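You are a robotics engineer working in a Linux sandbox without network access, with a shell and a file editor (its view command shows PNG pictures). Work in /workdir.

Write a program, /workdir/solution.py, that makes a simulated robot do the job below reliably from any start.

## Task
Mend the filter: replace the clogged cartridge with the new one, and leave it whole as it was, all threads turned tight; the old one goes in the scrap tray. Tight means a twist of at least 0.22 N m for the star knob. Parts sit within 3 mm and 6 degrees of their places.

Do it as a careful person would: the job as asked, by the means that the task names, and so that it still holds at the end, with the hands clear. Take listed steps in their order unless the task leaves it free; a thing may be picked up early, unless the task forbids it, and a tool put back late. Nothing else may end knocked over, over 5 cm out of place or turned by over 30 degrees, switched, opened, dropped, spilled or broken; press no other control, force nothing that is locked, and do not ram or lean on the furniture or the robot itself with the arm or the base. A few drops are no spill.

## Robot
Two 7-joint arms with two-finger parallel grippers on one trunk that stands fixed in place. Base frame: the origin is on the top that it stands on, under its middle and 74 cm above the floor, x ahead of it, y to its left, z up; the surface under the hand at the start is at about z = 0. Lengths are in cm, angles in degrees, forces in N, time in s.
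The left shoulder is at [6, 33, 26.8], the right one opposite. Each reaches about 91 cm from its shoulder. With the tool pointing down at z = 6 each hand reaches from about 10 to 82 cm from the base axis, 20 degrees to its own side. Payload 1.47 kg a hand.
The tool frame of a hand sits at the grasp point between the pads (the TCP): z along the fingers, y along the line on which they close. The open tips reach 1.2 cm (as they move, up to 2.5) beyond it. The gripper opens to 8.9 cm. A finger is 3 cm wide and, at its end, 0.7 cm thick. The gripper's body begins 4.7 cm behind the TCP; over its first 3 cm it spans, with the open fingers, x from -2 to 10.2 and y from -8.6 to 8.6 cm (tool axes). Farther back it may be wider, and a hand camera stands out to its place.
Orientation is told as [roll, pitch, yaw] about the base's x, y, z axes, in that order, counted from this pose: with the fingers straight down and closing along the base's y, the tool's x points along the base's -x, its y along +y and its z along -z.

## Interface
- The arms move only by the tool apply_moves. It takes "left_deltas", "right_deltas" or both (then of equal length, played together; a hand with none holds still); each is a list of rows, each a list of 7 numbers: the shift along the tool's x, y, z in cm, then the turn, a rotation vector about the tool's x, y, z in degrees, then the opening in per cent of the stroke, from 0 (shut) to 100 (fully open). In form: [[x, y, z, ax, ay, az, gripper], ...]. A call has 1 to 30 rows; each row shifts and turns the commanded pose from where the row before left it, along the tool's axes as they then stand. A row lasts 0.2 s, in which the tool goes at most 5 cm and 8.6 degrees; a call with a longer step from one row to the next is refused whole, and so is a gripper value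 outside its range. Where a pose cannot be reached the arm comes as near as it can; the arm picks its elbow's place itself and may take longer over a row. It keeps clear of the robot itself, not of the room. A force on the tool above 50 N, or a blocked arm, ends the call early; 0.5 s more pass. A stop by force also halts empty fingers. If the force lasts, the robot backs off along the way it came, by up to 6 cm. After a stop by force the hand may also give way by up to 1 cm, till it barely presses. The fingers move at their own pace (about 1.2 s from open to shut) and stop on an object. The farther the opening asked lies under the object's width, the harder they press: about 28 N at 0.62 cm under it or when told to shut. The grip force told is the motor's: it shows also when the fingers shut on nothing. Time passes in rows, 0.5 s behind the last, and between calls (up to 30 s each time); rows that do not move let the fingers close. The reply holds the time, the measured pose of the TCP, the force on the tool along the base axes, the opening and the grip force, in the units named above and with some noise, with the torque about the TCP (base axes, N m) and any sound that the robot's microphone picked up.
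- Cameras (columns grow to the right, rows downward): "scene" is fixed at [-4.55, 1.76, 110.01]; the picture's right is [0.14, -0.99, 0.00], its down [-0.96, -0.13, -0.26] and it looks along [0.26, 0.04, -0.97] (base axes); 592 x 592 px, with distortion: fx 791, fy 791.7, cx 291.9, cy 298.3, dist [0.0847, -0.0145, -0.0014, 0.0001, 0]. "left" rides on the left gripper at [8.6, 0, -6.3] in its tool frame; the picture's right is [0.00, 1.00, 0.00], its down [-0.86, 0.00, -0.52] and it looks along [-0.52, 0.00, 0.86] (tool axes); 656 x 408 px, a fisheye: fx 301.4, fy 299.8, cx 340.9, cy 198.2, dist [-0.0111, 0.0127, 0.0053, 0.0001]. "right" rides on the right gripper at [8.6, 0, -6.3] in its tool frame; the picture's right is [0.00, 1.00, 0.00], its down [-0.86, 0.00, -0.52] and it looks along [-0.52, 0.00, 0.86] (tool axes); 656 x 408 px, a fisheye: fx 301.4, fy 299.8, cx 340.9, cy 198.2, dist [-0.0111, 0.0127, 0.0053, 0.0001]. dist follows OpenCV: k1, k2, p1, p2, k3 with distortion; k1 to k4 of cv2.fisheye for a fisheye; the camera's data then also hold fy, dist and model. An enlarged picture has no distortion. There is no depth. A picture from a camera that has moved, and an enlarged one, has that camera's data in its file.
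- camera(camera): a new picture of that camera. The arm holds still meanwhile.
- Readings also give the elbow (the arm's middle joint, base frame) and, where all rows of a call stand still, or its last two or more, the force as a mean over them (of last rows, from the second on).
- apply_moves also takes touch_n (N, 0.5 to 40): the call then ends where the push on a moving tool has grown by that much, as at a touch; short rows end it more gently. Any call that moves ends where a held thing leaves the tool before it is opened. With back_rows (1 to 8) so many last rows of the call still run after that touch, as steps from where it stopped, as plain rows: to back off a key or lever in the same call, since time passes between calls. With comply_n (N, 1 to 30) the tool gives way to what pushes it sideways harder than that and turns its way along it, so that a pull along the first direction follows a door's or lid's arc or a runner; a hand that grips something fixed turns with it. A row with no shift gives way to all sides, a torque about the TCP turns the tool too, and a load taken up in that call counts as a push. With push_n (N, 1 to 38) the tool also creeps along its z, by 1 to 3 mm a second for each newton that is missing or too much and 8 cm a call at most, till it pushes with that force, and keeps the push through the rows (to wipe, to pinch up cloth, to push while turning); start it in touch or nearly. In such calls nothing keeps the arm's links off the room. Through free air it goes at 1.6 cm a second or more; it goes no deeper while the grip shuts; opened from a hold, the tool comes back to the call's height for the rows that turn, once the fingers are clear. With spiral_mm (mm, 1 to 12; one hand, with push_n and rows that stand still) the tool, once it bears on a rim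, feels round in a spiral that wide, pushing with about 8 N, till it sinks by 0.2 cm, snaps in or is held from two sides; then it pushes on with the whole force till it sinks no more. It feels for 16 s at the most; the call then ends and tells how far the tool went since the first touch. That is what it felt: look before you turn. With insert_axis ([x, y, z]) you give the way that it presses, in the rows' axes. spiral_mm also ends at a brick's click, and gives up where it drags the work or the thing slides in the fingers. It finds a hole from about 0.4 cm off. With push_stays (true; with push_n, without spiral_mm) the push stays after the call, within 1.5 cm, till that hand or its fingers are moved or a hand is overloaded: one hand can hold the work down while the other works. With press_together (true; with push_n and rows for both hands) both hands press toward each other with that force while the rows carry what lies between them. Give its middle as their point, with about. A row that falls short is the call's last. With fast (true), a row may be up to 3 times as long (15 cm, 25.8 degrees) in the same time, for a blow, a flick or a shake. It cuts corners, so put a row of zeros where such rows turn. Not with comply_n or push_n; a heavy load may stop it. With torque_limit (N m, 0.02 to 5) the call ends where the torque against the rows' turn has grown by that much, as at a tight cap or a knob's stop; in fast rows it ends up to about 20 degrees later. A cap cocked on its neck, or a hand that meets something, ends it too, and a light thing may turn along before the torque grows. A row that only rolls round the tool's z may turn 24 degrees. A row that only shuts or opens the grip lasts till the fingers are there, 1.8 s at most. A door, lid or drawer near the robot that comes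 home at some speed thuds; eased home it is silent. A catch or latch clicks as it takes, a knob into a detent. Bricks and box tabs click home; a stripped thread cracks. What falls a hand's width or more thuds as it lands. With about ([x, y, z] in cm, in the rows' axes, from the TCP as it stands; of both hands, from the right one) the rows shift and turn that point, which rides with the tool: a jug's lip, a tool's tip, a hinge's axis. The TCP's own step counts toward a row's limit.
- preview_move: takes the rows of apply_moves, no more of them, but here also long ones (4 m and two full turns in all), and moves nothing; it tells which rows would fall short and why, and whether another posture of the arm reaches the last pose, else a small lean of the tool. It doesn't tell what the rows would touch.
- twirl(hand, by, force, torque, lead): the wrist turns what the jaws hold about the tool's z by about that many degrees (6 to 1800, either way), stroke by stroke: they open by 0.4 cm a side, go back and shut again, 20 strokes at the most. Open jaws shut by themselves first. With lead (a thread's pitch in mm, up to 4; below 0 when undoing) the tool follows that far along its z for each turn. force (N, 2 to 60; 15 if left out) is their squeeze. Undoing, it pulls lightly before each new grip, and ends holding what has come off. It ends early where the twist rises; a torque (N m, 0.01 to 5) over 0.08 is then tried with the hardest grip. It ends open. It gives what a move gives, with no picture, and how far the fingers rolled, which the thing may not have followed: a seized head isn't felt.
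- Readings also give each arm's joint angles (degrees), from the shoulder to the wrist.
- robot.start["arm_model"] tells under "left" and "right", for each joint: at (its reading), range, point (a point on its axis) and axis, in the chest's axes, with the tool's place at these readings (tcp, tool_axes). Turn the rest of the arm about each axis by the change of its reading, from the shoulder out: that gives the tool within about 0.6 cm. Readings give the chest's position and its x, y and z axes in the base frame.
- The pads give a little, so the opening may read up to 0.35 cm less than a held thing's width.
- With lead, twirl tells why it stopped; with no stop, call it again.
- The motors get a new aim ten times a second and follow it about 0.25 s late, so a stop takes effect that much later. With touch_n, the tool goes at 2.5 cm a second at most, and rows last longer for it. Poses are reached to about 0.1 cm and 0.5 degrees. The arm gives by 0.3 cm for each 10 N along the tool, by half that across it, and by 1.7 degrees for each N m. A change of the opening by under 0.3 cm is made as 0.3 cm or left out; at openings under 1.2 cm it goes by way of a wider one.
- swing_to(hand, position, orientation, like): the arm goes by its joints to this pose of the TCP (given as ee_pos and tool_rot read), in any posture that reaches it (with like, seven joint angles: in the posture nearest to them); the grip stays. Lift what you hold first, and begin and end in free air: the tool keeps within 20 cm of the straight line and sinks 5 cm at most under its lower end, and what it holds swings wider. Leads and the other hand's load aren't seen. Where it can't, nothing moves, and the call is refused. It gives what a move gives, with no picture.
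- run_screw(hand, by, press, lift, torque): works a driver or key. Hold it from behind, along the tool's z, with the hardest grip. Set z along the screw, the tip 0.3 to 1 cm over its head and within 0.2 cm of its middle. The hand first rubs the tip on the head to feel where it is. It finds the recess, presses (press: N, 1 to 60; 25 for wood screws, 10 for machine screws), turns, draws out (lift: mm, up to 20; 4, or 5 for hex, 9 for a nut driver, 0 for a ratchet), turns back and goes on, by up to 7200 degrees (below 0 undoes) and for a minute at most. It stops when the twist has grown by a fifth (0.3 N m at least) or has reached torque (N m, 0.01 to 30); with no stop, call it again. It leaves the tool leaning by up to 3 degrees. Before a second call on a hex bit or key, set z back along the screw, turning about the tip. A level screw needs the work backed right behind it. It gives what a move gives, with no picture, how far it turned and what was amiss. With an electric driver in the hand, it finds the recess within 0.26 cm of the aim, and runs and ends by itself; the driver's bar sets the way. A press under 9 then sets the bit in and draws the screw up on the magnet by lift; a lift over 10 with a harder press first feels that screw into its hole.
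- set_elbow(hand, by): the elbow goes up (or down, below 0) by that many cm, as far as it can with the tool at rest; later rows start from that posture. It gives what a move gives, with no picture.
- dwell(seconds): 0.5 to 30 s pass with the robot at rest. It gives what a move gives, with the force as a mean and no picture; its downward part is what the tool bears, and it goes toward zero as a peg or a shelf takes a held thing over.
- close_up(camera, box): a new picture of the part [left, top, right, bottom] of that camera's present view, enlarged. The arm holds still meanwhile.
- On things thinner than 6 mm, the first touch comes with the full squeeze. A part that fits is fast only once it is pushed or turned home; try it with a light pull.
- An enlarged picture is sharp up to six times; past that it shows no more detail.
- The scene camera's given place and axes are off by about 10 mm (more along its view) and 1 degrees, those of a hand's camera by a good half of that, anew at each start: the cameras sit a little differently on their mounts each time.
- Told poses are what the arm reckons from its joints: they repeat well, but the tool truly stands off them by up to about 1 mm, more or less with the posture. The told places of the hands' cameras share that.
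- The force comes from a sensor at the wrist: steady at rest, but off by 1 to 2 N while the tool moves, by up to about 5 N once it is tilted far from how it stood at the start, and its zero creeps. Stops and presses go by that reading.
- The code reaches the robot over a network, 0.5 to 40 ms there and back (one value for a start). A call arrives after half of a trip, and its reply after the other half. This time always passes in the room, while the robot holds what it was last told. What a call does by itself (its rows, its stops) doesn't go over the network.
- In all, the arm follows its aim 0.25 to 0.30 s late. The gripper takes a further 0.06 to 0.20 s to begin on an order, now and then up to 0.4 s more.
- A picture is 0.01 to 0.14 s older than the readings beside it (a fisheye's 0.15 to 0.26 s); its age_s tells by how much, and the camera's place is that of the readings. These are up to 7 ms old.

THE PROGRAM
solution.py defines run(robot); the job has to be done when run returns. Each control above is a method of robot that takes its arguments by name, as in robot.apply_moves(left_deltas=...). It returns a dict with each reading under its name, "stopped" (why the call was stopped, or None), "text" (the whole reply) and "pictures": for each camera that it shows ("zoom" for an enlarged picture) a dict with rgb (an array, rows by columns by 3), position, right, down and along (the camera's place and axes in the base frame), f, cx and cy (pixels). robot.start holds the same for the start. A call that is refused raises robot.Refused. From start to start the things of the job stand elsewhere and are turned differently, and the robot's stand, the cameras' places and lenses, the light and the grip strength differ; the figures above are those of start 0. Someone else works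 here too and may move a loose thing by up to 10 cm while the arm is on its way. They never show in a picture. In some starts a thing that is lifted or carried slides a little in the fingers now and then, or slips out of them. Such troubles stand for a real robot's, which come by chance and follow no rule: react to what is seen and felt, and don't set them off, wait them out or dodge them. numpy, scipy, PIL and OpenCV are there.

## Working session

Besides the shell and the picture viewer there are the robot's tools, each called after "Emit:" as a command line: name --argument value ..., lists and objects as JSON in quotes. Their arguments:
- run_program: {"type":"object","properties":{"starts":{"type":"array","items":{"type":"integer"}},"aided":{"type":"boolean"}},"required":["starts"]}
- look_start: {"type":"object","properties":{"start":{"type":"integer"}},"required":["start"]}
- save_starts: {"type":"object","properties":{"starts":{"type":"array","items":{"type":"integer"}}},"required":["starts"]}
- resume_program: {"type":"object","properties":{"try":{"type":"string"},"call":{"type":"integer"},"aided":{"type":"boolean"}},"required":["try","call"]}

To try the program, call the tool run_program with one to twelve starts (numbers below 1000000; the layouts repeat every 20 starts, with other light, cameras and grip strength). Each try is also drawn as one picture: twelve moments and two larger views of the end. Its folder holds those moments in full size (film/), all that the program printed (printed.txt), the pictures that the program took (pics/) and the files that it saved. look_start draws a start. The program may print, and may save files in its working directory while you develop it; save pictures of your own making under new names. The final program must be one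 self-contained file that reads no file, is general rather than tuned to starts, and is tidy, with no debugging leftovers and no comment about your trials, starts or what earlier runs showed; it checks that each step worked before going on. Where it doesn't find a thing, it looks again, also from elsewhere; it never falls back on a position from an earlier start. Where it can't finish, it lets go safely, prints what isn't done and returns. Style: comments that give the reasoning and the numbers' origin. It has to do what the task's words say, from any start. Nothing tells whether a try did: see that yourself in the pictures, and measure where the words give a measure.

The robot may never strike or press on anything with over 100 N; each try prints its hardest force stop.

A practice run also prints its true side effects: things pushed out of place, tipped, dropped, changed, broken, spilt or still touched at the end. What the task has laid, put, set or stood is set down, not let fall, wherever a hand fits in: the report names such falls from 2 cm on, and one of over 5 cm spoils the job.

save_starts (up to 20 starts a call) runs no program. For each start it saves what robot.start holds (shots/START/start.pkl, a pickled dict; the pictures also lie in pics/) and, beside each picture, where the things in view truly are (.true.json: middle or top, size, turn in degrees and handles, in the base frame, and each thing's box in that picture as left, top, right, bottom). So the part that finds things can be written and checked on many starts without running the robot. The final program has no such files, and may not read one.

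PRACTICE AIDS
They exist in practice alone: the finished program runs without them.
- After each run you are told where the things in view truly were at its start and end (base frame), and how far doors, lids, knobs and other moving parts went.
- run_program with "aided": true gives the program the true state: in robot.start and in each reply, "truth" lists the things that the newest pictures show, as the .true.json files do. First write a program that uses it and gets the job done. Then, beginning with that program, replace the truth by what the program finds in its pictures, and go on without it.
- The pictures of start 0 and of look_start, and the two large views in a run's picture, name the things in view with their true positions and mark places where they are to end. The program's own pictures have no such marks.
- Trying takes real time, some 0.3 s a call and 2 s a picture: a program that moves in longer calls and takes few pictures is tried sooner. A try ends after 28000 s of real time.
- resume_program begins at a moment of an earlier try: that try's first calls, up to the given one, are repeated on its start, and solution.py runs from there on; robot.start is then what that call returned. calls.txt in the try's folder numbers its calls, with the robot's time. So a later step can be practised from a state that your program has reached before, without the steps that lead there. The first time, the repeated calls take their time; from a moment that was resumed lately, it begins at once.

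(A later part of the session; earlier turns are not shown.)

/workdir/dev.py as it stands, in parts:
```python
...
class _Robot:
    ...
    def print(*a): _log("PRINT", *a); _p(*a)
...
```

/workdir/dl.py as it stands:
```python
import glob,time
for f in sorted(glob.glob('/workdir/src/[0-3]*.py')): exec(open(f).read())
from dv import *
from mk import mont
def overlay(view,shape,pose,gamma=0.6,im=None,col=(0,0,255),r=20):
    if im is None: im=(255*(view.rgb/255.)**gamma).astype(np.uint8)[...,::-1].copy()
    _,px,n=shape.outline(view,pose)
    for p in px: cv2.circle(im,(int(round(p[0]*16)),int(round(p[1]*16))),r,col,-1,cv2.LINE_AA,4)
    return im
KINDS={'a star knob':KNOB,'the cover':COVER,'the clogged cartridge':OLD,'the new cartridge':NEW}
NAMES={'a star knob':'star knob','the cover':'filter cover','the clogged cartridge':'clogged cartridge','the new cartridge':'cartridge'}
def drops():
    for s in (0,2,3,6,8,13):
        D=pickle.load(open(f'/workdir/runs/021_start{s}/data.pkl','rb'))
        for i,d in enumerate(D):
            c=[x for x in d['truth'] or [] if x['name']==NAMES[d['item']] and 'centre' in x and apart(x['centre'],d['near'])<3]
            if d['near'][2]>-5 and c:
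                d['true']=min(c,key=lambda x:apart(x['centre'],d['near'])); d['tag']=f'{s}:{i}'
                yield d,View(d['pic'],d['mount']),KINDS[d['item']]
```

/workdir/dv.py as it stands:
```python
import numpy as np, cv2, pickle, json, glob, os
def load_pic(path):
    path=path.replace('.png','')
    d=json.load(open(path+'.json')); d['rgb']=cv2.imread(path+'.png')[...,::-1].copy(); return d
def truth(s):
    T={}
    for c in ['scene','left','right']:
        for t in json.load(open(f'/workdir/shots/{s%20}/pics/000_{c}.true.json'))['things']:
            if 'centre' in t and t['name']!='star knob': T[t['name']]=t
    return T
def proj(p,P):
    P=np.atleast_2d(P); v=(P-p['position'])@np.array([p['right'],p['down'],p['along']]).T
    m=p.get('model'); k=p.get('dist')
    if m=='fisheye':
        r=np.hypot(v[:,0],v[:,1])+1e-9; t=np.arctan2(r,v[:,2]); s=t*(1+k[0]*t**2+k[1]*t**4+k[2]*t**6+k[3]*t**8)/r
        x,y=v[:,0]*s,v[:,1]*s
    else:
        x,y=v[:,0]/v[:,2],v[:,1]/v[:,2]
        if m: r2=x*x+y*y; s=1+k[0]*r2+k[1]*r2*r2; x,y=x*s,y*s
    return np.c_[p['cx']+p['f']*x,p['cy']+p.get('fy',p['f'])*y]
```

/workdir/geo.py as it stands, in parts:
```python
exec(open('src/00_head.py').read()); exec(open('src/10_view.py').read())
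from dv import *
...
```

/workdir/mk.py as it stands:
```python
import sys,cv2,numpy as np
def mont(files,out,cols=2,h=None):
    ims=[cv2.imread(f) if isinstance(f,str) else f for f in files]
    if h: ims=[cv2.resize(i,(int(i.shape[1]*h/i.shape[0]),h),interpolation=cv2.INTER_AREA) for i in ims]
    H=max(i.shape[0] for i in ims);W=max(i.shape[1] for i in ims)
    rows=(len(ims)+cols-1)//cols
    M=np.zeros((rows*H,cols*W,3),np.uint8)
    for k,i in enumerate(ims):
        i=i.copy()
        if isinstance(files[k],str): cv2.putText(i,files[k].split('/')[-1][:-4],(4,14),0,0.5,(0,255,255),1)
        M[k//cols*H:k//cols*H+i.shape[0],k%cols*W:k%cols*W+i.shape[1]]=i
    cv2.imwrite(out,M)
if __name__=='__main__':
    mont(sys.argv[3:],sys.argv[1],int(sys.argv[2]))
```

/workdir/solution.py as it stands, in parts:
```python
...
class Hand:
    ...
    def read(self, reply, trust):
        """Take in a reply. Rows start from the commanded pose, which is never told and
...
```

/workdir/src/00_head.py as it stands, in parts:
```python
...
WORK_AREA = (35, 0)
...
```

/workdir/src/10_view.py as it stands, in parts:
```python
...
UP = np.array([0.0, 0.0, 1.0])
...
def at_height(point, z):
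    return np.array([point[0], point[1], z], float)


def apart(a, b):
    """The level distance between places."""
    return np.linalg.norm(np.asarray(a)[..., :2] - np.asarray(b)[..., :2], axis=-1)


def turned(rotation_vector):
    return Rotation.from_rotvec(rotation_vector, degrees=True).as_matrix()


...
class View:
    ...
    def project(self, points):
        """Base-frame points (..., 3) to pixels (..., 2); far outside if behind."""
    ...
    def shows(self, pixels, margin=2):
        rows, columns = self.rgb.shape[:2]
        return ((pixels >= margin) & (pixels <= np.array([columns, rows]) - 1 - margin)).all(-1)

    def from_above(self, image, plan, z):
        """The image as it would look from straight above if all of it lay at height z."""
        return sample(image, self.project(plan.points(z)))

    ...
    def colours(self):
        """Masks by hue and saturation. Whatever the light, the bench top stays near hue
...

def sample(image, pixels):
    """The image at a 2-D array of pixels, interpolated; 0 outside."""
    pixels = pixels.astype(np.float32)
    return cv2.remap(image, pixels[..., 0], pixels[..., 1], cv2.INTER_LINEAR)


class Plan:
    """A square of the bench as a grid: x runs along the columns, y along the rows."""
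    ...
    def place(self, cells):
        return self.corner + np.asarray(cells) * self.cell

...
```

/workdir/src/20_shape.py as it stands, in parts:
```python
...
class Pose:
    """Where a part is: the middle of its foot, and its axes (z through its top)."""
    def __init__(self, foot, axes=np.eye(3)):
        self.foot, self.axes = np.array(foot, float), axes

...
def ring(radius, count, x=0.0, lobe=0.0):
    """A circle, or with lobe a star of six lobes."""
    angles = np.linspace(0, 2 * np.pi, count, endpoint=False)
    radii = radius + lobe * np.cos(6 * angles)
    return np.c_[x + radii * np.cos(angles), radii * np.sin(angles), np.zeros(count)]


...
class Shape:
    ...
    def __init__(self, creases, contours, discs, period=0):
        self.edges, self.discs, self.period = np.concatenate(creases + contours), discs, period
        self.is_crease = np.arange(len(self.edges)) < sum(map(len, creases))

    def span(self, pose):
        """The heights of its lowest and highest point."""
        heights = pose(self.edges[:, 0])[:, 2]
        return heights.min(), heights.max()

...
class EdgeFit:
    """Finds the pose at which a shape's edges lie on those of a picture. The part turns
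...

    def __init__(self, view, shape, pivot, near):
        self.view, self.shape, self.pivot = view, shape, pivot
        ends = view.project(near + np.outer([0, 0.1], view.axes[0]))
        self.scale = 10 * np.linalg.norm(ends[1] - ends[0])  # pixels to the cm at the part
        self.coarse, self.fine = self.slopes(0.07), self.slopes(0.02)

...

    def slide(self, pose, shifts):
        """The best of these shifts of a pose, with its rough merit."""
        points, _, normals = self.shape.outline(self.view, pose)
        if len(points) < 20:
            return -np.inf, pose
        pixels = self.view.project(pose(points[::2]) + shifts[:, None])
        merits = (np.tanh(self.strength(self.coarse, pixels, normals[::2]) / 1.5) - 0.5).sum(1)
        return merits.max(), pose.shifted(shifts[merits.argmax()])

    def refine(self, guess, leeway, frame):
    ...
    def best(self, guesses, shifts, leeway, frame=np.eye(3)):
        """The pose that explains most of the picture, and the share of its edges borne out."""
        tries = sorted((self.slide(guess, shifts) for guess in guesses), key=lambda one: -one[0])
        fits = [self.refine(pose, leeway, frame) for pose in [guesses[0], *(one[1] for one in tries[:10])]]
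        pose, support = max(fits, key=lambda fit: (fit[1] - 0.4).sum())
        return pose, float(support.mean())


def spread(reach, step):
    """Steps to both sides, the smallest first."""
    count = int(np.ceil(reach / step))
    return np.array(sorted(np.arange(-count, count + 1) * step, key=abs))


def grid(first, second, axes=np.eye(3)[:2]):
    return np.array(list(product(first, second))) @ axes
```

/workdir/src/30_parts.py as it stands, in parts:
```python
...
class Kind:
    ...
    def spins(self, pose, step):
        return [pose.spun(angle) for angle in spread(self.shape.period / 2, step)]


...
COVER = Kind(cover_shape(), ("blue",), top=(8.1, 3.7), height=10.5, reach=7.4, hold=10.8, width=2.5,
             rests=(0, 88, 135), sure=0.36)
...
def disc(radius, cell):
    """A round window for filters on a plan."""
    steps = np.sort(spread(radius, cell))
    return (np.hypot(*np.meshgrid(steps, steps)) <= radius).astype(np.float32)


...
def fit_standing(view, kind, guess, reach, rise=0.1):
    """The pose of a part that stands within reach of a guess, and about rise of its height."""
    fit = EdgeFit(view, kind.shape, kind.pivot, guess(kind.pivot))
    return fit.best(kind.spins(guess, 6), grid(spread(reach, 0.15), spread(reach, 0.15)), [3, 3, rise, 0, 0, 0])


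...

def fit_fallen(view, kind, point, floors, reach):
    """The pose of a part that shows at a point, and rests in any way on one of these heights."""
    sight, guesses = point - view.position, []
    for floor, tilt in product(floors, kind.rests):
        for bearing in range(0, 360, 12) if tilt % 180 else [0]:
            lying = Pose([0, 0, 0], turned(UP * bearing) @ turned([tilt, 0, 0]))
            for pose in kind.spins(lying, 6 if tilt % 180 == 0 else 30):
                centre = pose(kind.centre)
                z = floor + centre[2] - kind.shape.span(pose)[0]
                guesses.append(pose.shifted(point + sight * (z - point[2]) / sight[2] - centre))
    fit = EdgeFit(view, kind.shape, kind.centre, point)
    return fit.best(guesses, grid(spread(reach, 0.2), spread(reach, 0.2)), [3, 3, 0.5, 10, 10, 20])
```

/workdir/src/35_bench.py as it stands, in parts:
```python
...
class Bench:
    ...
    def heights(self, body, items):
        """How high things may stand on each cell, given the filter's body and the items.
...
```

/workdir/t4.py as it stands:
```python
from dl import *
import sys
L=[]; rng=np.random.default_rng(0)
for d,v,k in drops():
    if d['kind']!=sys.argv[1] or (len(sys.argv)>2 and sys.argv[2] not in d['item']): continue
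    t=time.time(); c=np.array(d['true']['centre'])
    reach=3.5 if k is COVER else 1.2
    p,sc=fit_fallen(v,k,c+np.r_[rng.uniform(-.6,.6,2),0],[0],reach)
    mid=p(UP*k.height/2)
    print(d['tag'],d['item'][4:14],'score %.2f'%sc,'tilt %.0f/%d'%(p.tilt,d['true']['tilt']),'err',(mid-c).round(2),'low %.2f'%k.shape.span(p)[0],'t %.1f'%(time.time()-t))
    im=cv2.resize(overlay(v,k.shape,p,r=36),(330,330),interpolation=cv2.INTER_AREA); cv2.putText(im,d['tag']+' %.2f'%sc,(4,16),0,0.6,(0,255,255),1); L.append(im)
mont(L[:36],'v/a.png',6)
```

View /workdir/v/a.png

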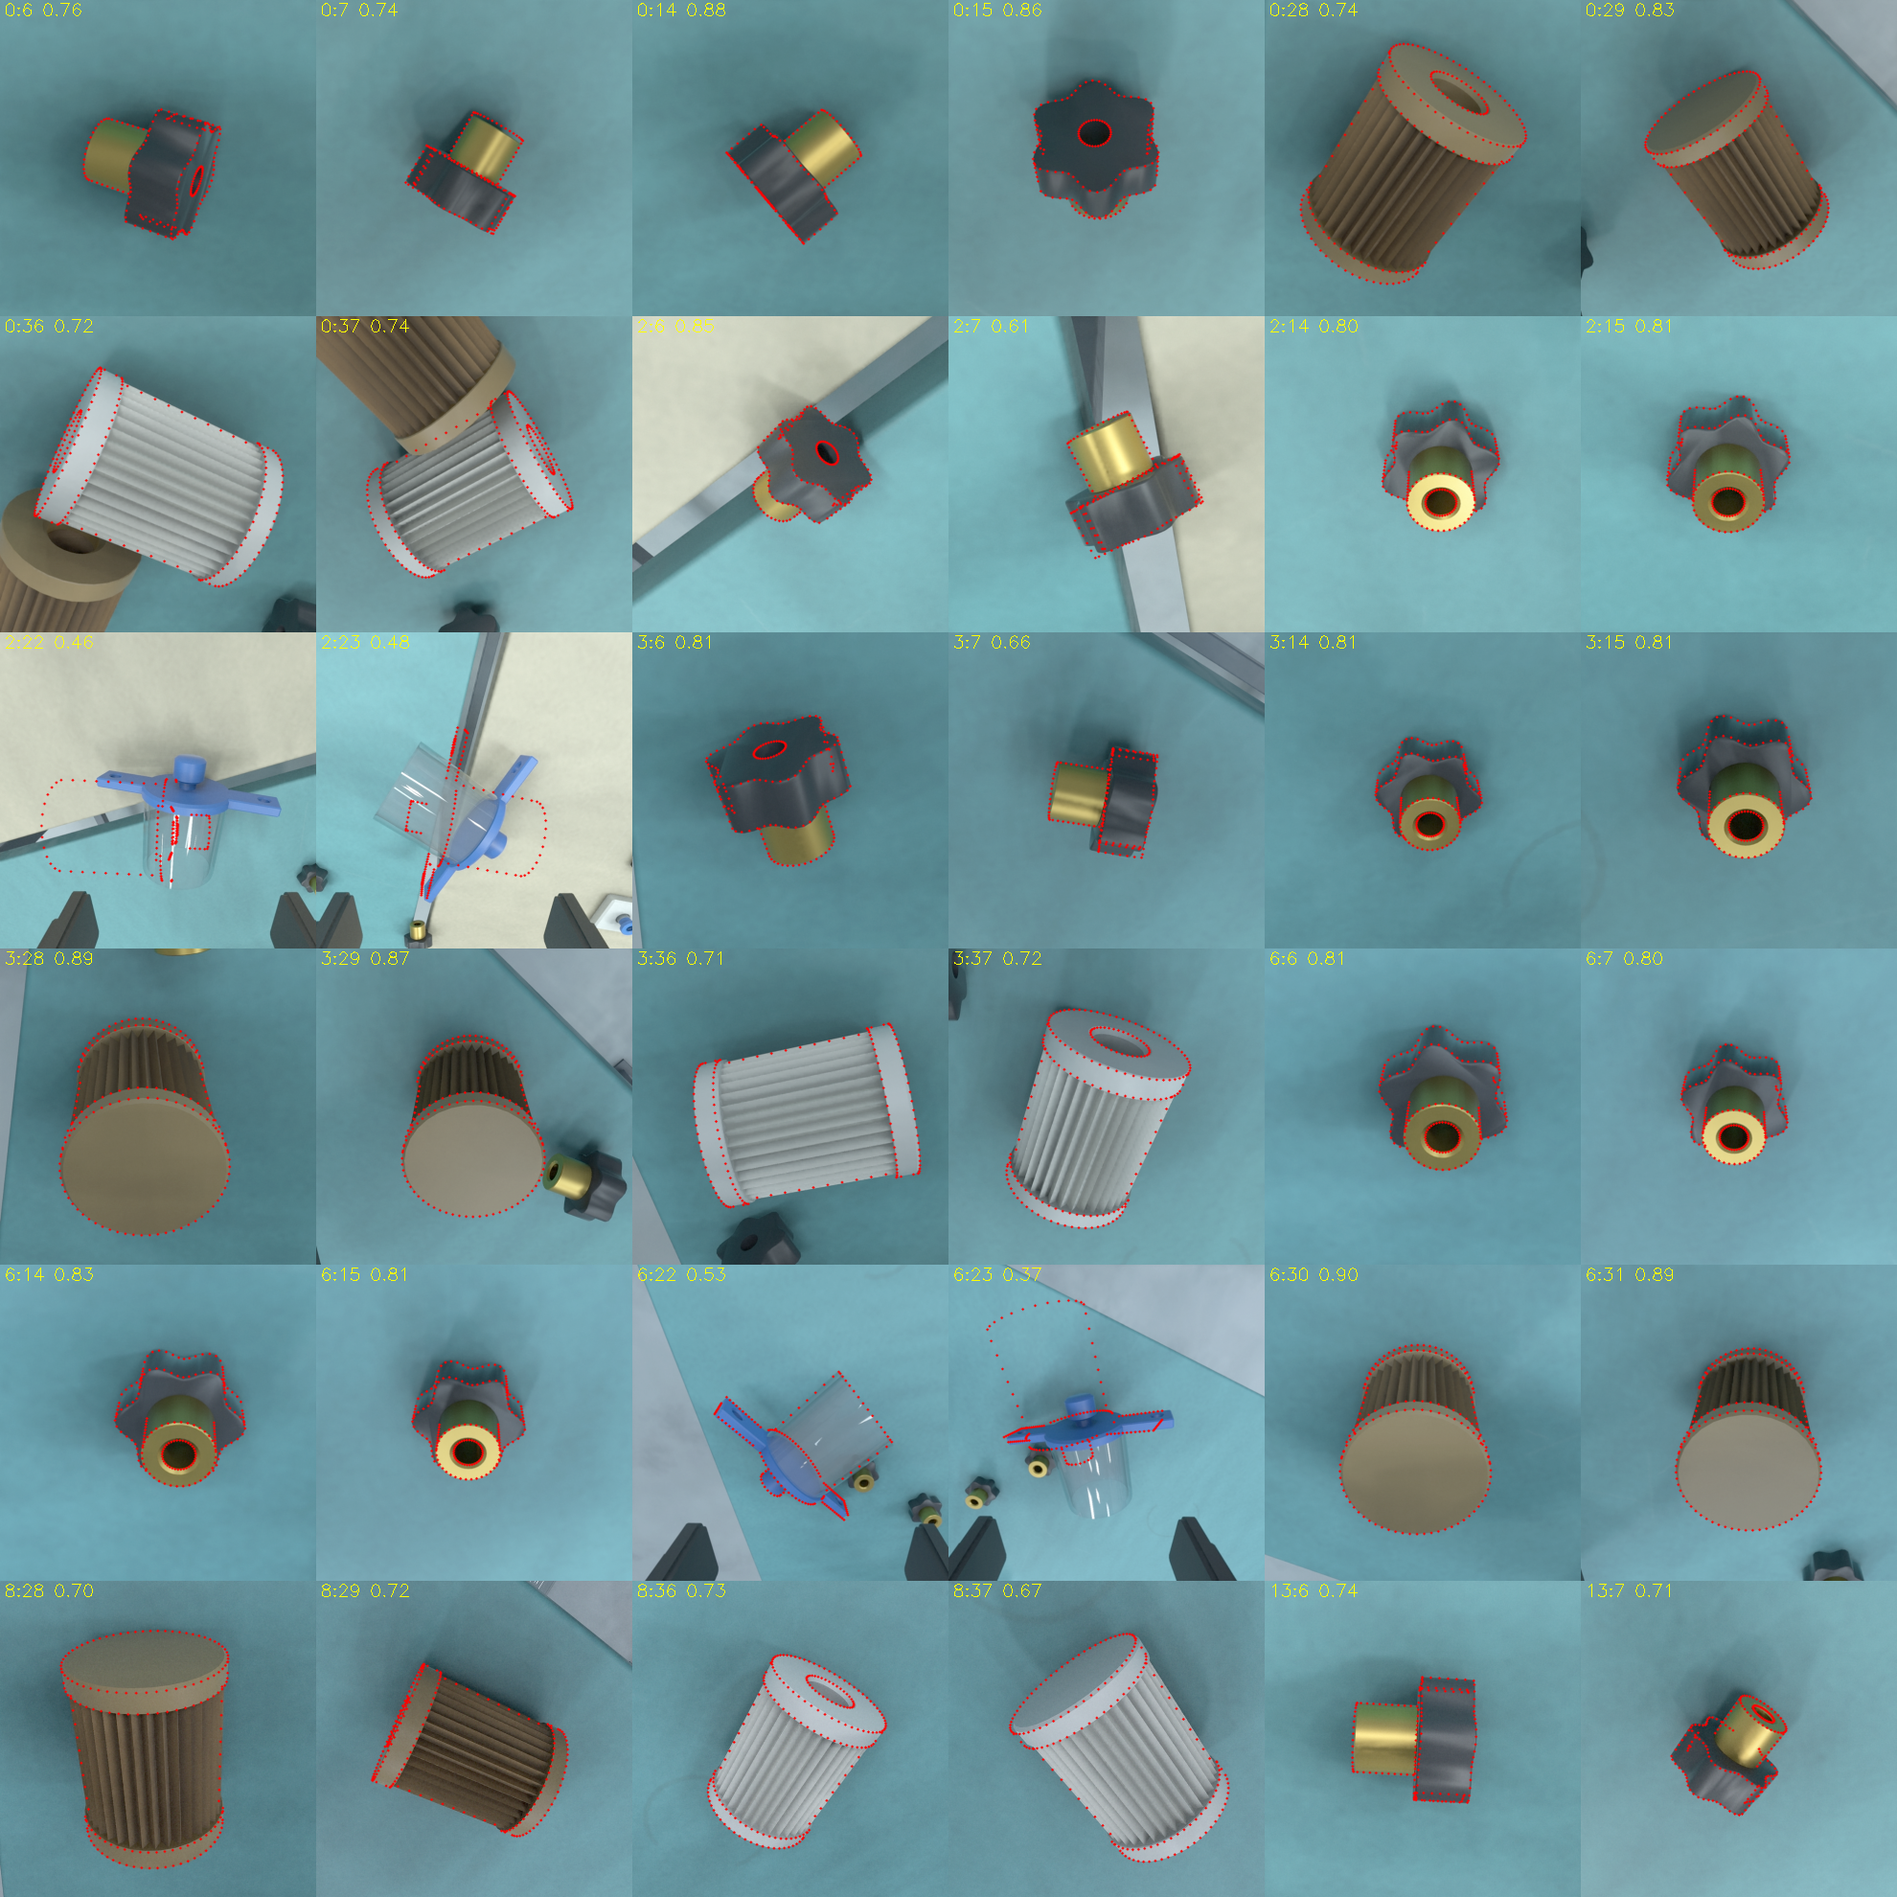

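```bash
cd /workdir && python - <<'E'
s=open('src/20_shape.py').read()
s=s.replace('''        self.is_crease = np.arange(len(self.edges)) < sum(map(len, creases))
''','''        self.is_crease = np.arange(len(self.edges)) < sum(map(len, creases))
        self.inside = np.concatenate([ring(0.7 * radius, 12) + UP * z for z, radius in discs])
''')
s=s.replace('''    def __init__(self, view, shape, pivot, near):
        self.view, self.shape, self.pivot = view, shape, pivot
''','''    def __init__(self, view, kind, pivot, near):
        self.view, self.shape, self.pivot = view, kind.shape, pivot
        self.mask = view.mask(kind.colours)
''')
s=s.replace('''    def slide(self, pose, shifts):''','''    def fill(self, pose, shifts=np.zeros((1, 3))):
        """For each shift of a pose, the share of the part that has the part's colour."""
        return sample(self.mask, self.view.project(pose(self.shape.inside) + shifts[:, None])).mean(1)

    def slide(self, pose, shifts):''')
s=s.replace('''/ 1.5) - 0.5).sum(1)
''','''/ 1.5) - 0.5).sum(1)
        merits += 40 * self.fill(pose, shifts)
''')
s=s.replace("key=lambda fit: (fit[1] - 0.4).sum())","key=lambda fit: (fit[1] - 0.4).sum() + 80 * self.fill(fit[0]))")
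s=s.replace("        return pose, float(support.mean())","        self.last=float(self.fill(pose)[0]); globals()['FILL']=self.last\n        return pose, float(support.mean())")
open('src/20_shape.py','w').write(s)
s=open('src/10_view.py').read()
s=s.replace('''

def sample(image''','''
    def mask(self, colours):
        return np.max([self.colours[name] for name in colours], axis=0)


def sample(image''')
open('src/10_view.py','w').write(s)
s=open('src/30_parts.py').read()
s=s.replace("EdgeFit(view, kind.shape,","EdgeFit(view, kind,")
s=s[:s.index("def fit_fallen")]+'''def fit_fallen(view, kind, point, floors, reach):
    """The pose of a part that shows at a point, and rests in any way on one of these heights."""
    sight, guesses = point - view.position, []
    for tilt in kind.rests:
        poses = kind.spins(Pose([0, 0, 0], turned([tilt, 0, 0])), 10)
        rises = [pose(kind.centre)[2] - kind.shape.span(pose)[0] for pose in poses]
        for (pose, rise), floor, bearing in product(zip(poses, rises), floors, range(0, 360, 12) if tilt % 180 else [0]):
            if rise < min(rises) + 0.07:
                axes = turned(UP * bearing) @ pose.axes
                guesses.append(Pose(point + sight * (floor + rise - point[2]) / sight[2] - axes @ kind.centre, axes))
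    fit = EdgeFit(view, kind, kind.centre, point)
    return fit.best(guesses, grid(spread(reach, 0.2), spread(reach, 0.2)), [3, 3, 0.5, 10, 10, 20])


'''
open('src/30_parts.py','w').write(s)
s=open('t4.py').read()
s=s.replace("reach=3.5 if k is COVER else 1.2","reach=3.4 if k is COVER else 1.2").replace("'score %.2f'%sc","'score %.2f fill %.2f'%(sc,FILL if 0 else dl.FILL)").replace("import sys","import sys,dl")
s=s.replace("d['kind']!=sys.argv[1]","d['kind'] not in sys.argv[1]")
open('t4.py','w').write(s)
E
python t4.py nearzoom cover; python t4.py zoom r | grep -v cover
```

```text
2:17 cover score 0.61 fill 0.92 tilt 91/88 err [-0.19  0.19  0.02] low -0.10 t 5.0
2:19 cover score 0.68 fill 0.83 tilt 89/88 err [-0.06  0.21  0.05] low -0.03 t 5.4
2:21 cover score 0.56 fill 0.97 tilt 90/88 err [-0.1   0.21 -0.2 ] low -0.32 t 5.2
2:22 cover score 0.66 fill 0.80 tilt 88/88 err [-0.21  0.15 -0.05] low -0.08 t 5.4
2:23 cover score 0.68 fill 0.87 tilt 90/88 err [-0.17  0.09 -0.04] low -0.14 t 5.3
6:17 cover score 0.49 fill 0.96 tilt 89/88 err [-0.1   0.04 -0.33] low -0.40 t 5.1
6:19 cover score 0.50 fill 1.00 tilt 89/88 err [ 0.13  0.23 -0.53] low -0.58 t 5.3
6:21 cover score 0.58 fill 1.00 tilt 90/88 err [-0.    0.2  -0.15] low -0.24 t 5.6
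6:22 cover score 0.55 fill 1.00 tilt 90/88 err [ 0.    0.02 -0.07] low -0.14 t 5.5
6:23 cover score 0.51 fill 0.93 tilt 88/88 err [ 0.1   0.05 -0.1 ] low -0.11 t 5.2
13:17 cover score 0.56 fill 1.00 tilt 88/88 err [-0.03  0.11 -0.13] low -0.14 t 4.8
13:19 cover score 0.37 fill 1.00 tilt 88/88 err [-0.01  0.25 -0.1 ] low -0.14 t 3.8
13:21 cover score 0.55 fill 1.00 tilt 88/88 err [-0.01  0.52 -0.08] low -0.09 t 4.6
13:22 cover score 0.60 fill 0.97 tilt 89/88 err [0.02 0.14 0.16] low 0.10 t 5.2
13:23 cover score 0.58 fill 0.71 tilt 90/88 err [ 0.02  0.04 -0.07] low -0.15 t 5.4
0:1 ar knob score 0.85 fill 0.56 tilt 65/65 err [0.08 0.02 0.04] low 0.07 t 1.4
0:3 ar knob score 0.83 fill 0.54 tilt 65/65 err [0.09 0.03 0.07] low 0.10 t 1.5
0:5 ar knob score 0.85 fill 0.52 tilt 65/65 err [0.07 0.02 0.08] low 0.12 t 1.4
0:9 ar knob score 0.88 fill 0.96 tilt 65/65 err [0.17 0.04 0.07] low 0.03 t 1.3
0:11 ar knob score 0.87 fill 0.93 tilt 65/65 err [0.21 0.08 0.09] low 0.05 t 1.4
0:13 ar knob score 0.81 fill 0.69 tilt 65/65 err [0.17 0.1  0.03] low 0.00 t 1.4
0:23 clogged ca score 0.75 fill 0.83 tilt 90/90 err [ 0.09  0.05 -0.08] low -0.08 t 0.6
0:25 clogged ca score 0.76 fill 0.70 tilt 89/90 err [0.12 0.11 0.02] low -0.03 t 0.6
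0:27 clogged ca score 0.76 fill 0.62 tilt 91/90 err [0.1  0.11 0.  ] low -0.03 t 0.6
0:31 new cartri score 0.74 fill 0.86 tilt 90/90 err [ 0.15 -0.01  0.07] low 0.05 t 0.6
0:33 new cartri score 0.71 fill 0.96 tilt 90/90 err [ 0.13 -0.01  0.25] low 0.25 t 0.6
0:35 new cartri score 0.74 fill 1.00 tilt 89/90 err [0.31 0.02 0.54] low 0.50 t 0.6
2:1 ar knob score 0.83 fill 0.94 tilt 69/70 err [-0.22  0.23  0.04] low -0.21 t 1.4
2:3 ar knob score 0.77 fill 0.85 tilt 70/70 err [-0.04  0.14 -0.01] low -0.26 t 1.3
2:5 ar knob score 0.84 fill 0.88 tilt 70/70 err [-0.02  0.27 -0.05] low -0.32 t 1.3
2:9 ar knob score 0.83 fill 0.76 tilt 178/180 err [-0.25  0.32 -0.07] low -0.14 t 1.2
2:11 ar knob score 0.85 fill 0.98 tilt 179/180 err [-0.02  0.14  0.01] low -0.03 t 1.2
2:13 ar knob score 0.80 fill 0.54 tilt 178/180 err [-0.03  0.39 -0.02] low -0.07 t 1.2
2:25 clogged ca score 0.77 fill 0.75 tilt 90/90 err [-0.17  0.22  0.12] low 0.10 t 0.5
2:27 clogged ca score 0.78 fill 0.81 tilt 90/90 err [0.21 0.01 0.3 ] low 0.30 t 0.6
2:29 clogged ca score 0.76 fill 0.38 tilt 90/90 err [0.08 0.24 0.11] low 0.10 t 0.5
3:1 ar knob score 0.80 fill 0.75 tilt 90/90 err [ 0.   -0.03 -0.07] low -0.09 t 1.4
3:3 ar knob score 0.74 fill 0.67 tilt 90/90 err [ 0.28  0.39 -0.45] low -0.47 t 1.4
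3:5 ar knob score 0.75 fill 0.63 tilt 88/90 err [-0.2   0.21  0.11] low 0.10 t 1.4
3:9 ar knob score 0.82 fill 0.83 tilt 178/180 err [ 0.08 -0.06  0.02] low -0.03 t 1.4
3:11 ar knob score 0.82 fill 0.81 tilt 178/180 err [ 0.37  0.19 -0.18] low -0.24 t 1.2
3:13 ar knob score 0.00 fill 0.00 tilt 0/180 err [-0.47 -0.46  0.  ] low 0.00 t 0.1
3:23 clogged ca score 0.83 fill 1.00 tilt 3/0 err [-0.   -0.08  0.18] low 0.03 t 0.6
3:25 clogged ca score 0.80 fill 0.92 tilt 3/0 err [0.08 0.27 0.3 ] low 0.18 t 0.6
3:27 clogged ca score 0.75 fill 0.83 tilt 1/0 err [-0.16  0.18  0.21] low 0.15 t 0.6
3:31 new cartri score 0.74 fill 0.54 tilt 90/90 err [ 0.02 -0.    0.12] low 0.12 t 0.6
3:33 new cartri score 0.70 fill 0.73 tilt 91/90 err [0.14 0.25 0.12] low 0.08 t 0.6
3:35 new cartri score 0.75 fill 0.92 tilt 89/90 err [-0.07  0.26  0.44] low 0.41 t 0.6
6:1 ar knob score 0.86 fill 0.94 tilt 179/180 err [ 0.01 -0.04  0.05] low 0.01 t 1.4
6:3 ar knob score 0.86 fill 1.00 tilt 179/180 err [0.07 0.04 0.06] low 0.03 t 1.6
6:5 ar knob score 0.94 fill 1.00 tilt 179/180 err [-0.02  0.04  0.21] low 0.18 t 1.4
6:9 ar knob score 0.85 fill 0.93 tilt 178/180 err [-0.1  -0.1  -0.17] low -0.23 t 1.4
6:11 ar knob score 0.85 fill 0.99 tilt 178/180 err [ 0.06  0.   -0.17] low -0.23 t 1.2
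6:13 ar knob score 0.88 fill 1.00 tilt 179/180 err [-0.07  0.08  0.05] low 0.00 t 1.4
6:25 clogged ca score 0.90 fill 0.67 tilt 0/0 err [-0.06 -0.    0.03] low 0.02 t 0.6
6:27 clogged ca score 0.84 fill 0.07 tilt 1/0 err [0.   0.1  0.08] low 0.06 t 0.6
6:29 clogged ca score 0.88 fill 0.75 tilt 0/0 err [-0.09  0.1   0.06] low 0.05 t 0.6
8:23 clogged ca score 0.76 fill 0.92 tilt 90/90 err [ 0.02 -0.05  0.45] low 0.43 t 0.6
8:25 clogged ca score 0.76 fill 0.42 tilt 91/90 err [ 0.12 -0.12  0.05] low 0.02 t 0.6
8:27 clogged ca score 0.75 fill 0.96 tilt 90/90 err [ 0.09 -0.16  0.37] low 0.35 t 0.5
8:31 new cartri score 0.76 fill 0.42 tilt 90/90 err [ 0.01 -0.    0.  ] low -0.01 t 0.6
8:33 new cartri score 0.78 fill 0.38 tilt 90/90 err [ 0.07 -0.08  0.02] low 0.01 t 0.6
8:35 new cartri score 0.63 fill 0.52 tilt 90/90 err [0.08 0.07 0.04] low 0.03 t 0.6
13:1 ar knob score 0.76 fill 0.73 tilt 91/90 err [ 0.02  0.03 -0.37] low -0.34 t 1.5
13:3 ar knob score 0.76 fill 0.72 tilt 85/90 err [ 0.07  0.08 -0.48] low -0.42 t 1.5
13:5 ar knob score 0.83 fill 0.81 tilt 91/90 err [-0.06  0.23 -0.04] low 0.02 t 1.4
13:25 clogged ca score 0.76 fill 0.98 tilt 1/0 err [-0.01 -0.11 -0.47] low -0.53 t 0.6
13:27 clogged ca score 0.74 fill 0.92 tilt 2/0 err [0.03 0.26 0.1 ] low 0.03 t 0.6
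13:29 clogged ca score 0.85 fill 1.00 tilt 1/0 err [-0.08  0.17 -0.12] low -0.14 t 0.6
```

```bash
cd /workdir && cat > t5.py <<'E'
from dl import *
import sys
def sight2(view,kind,cols):
    plan = Plan(WORK_AREA, 60, 0.4)
    height, radius = kind.top
    mask = view.from_above(view.mask(cols), plan, height)
    core, inner, outer = (disc(share * radius, plan.cell) for share in (0.85, 1.2, 1.6))
    score = (cv2.filter2D(mask, -1, core) / core.sum()
             - (cv2.filter2D(mask, -1, outer) - cv2.filter2D(mask, -1, inner))
             / (outer.sum() - inner.sum()))
    bench = cv2.blur(view.from_above(view.colours["bench"], plan, height), (51, 51))
    peaks = (score == cv2.dilate(score, inner.astype(np.uint8))) & (score > 0.15) & (bench > 0.1)
    return [(at_height(plan.place(p[::-1]), height),score[tuple(p)],bench[tuple(p)]) for p in sorted(np.argwhere(peaks), key=lambda peak: -score[tuple(peak)])]
L=[]
for d,v,k in drops():
    if d['kind']!='wide': continue
    c=np.array(d['true']['centre']); px=v.project(c)
    if not v.shows(px,8): continue
    S=sight2(v,k,k.colours)
    def off(p):
        s=p-v.position; return apart(p+s*(c[2]-p[2])/s[2],c)
    hit=[(i,round(float(s),2),round(float(b),2),round(float(off(p)),1)) for i,(p,s,b) in enumerate(S) if off(p)<(4.5 if k is COVER else 2.5)]
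    print(d['tag'],d['item'][4:14],d['true']['tilt'],hit[:2],'others',[(round(float(s),2),round(float(b),2)) for p,s,b in S[:4] if off(p)>2.5])
    if d['tag'] in sys.argv:
        m=v.colours; im=v.rgb[...,::-1].copy(); mk=np.dstack([m['pale'],m['dark'],m['tan']])*255
        L+=[im,mk.astype(np.uint8)]
if L: mont(L,'v/a.png',2)
E
python t5.py 0:0 3:4 8:32 6:26
```

```text
0:0 ar knob 65 [(12, 0.51, 0.97, 0.5)] others [(0.63, 0.31), (0.62, 0.15), (0.62, 0.34), (0.61, 0.32)]
0:2 ar knob 65 [(0, 0.68, 0.96, 0.5)] others [(0.66, 0.58), (0.66, 0.69), (0.65, 0.32)]
0:4 ar knob 65 [(0, 0.65, 0.95, 0.2)] others [(0.17, 0.18)]
0:8 ar knob 65 [(0, 0.87, 0.95, 0.4)] others [(0.79, 0.31), (0.59, 0.41), (0.57, 0.97)]
0:10 ar knob 65 [(0, 0.86, 0.95, 0.7)] others [(0.84, 0.57), (0.8, 0.17), (0.68, 0.29)]
0:12 ar knob 65 [(0, 0.87, 0.61, 0.3)] others [(0.53, 0.96)]
0:22 clogged ca 90 [] others []
0:24 clogged ca 90 [] others []
0:26 clogged ca 90 [] others []
0:30 new cartri 90 [] others [(0.78, 0.14), (0.75, 0.18), (0.65, 0.35), (0.63, 0.5)]
0:32 new cartri 90 [] others [(0.72, 0.42), (0.71, 0.46), (0.67, 0.5), (0.59, 0.35)]
0:34 new cartri 90 [] others [(0.68, 0.44), (0.68, 0.29), (0.54, 0.19), (0.3, 0.39)]
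2:0 ar knob 70 [] others [(0.68, 0.32), (0.63, 0.47), (0.59, 0.41), (0.56, 0.38)]
2:2 ar knob 70 [] others []
2:4 ar knob 70 [] others [(0.84, 0.23), (0.78, 0.5), (0.62, 0.22), (0.61, 0.55)]
2:8 ar knob 180 [(0, 0.72, 0.98, 0.2)] others [(0.62, 0.21), (0.59, 0.33), (0.59, 0.36)]
2:10 ar knob 180 [(0, 0.87, 0.71, 0.1)] others []
2:12 ar knob 180 [(5, 0.59, 0.95, 0.2)] others [(0.75, 0.59), (0.66, 0.47), (0.66, 0.34), (0.62, 0.52)]
2:16 cover 88 [] others [(0.58, 0.27), (0.51, 0.32)]
2:18 cover 88 [] others []
2:20 cover 88 [] others [(0.6, 0.29), (0.49, 0.34)]
2:24 clogged ca 90 [(0, 0.34, 0.51, 1.5)] others []
2:26 clogged ca 90 [(0, 0.26, 0.46, 2.0)] others [(0.21, 0.64), (0.15, 0.71), (0.15, 0.7)]
3:0 ar knob 90 [] others [(0.65, 0.33), (0.63, 0.17), (0.61, 0.58), (0.59, 0.27)]
3:2 ar knob 90 [] others [(0.82, 0.54), (0.65, 0.68), (0.63, 0.28), (0.57, 0.14)]
3:4 ar knob 90 [] others []
3:8 ar knob 180 [(0, 0.81, 0.97, 0.3)] others [(0.71, 0.53), (0.68, 0.48), (0.67, 0.45)]
3:10 ar knob 180 [(2, 0.61, 0.97, 0.5)] others [(0.66, 0.35), (0.61, 0.14), (0.6, 0.74)]
3:22 clogged ca 0 [] others []
3:24 clogged ca 0 [] others []
3:26 clogged ca 0 [] others []
3:30 new cartri 90 [(2, 0.68, 0.96, 1.9)] others [(0.76, 0.51), (0.71, 0.19), (0.62, 0.51)]
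3:32 new cartri 90 [(26, 0.21, 0.95, 1.6)] others [(0.7, 0.46), (0.7, 0.43), (0.64, 0.29), (0.61, 0.22)]
3:34 new cartri 90 [(0, 0.84, 0.62, 0.1)] others [(0.69, 0.47), (0.56, 0.26), (0.31, 0.39)]
6:0 ar knob 180 [(0, 0.84, 0.98, 0.3)] others [(0.7, 0.38), (0.66, 0.48), (0.64, 0.4)]
6:2 ar knob 180 [(0, 0.8, 0.98, 0.2)] others [(0.77, 0.38), (0.63, 0.4), (0.6, 0.54)]
6:4 ar knob 180 [(0, 0.82, 0.73, 0.2)] others []
6:8 ar knob 180 [(2, 0.63, 0.93, 0.1)] others [(0.66, 0.95), (0.64, 0.46), (0.62, 0.2)]
6:10 ar knob 180 [(1, 0.62, 0.93, 0.4)] others [(0.82, 0.73), (0.62, 0.25), (0.6, 0.25)]
6:12 ar knob 180 [(1, 0.68, 0.75, 0.2)] others [(0.8, 0.74)]
6:16 cover 88 [] others [(0.2, 0.18), (0.2, 0.16), (0.2, 0.14), (0.2, 0.12)]
6:18 cover 88 [] others []
6:20 cover 88 [] others [(0.32, 0.92), (0.32, 0.92), (0.32, 0.91), (0.32, 0.91)]
6:24 clogged ca 0 [(0, 0.98, 0.86, 1.7)] others [(0.27, 0.95), (0.27, 0.95), (0.27, 0.95)]
6:26 clogged ca 0 [] others [(0.25, 0.93)]
6:28 clogged ca 0 [(0, 1.0, 0.86, 1.3)] others [(0.16, 0.66), (0.16, 0.65), (0.16, 0.64)]
8:22 clogged ca 90 [] others []
8:24 clogged ca 90 [(0, 0.36, 0.97, 1.6)] others []
8:26 clogged ca 90 [(0, 0.19, 0.86, 1.1)] others []
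8:30 new cartri 90 [(0, 0.85, 0.92, 1.7)] others [(0.66, 0.53), (0.64, 0.52), (0.61, 0.49)]
8:32 new cartri 90 [(1, 0.78, 0.92, 1.0)] others [(0.81, 0.45), (0.67, 0.41), (0.62, 0.47)]
13:0 ar knob 90 [(0, 0.87, 0.97, 0.3)] others [(0.69, 0.24), (0.64, 0.14), (0.6, 0.21)]
13:2 ar knob 90 [(0, 0.79, 0.97, 0.2)] others [(0.64, 0.5), (0.61, 0.58), (0.6, 0.3)]
13:4 ar knob 90 [(0, 0.76, 0.84, 0.2)] others []
13:16 cover 88 [] others []
13:20 cover 88 [] others [(0.15, 0.96), (0.15, 0.96), (0.15, 0.96), (0.15, 0.96)]
13:24 clogged ca 0 [(0, 0.91, 0.92, 0.8)] others []
13:26 clogged ca 0 [(0, 0.99, 0.9, 1.0)] others []
13:28 clogged ca 0 [(0, 1.0, 0.81, 0.7)] others []
```

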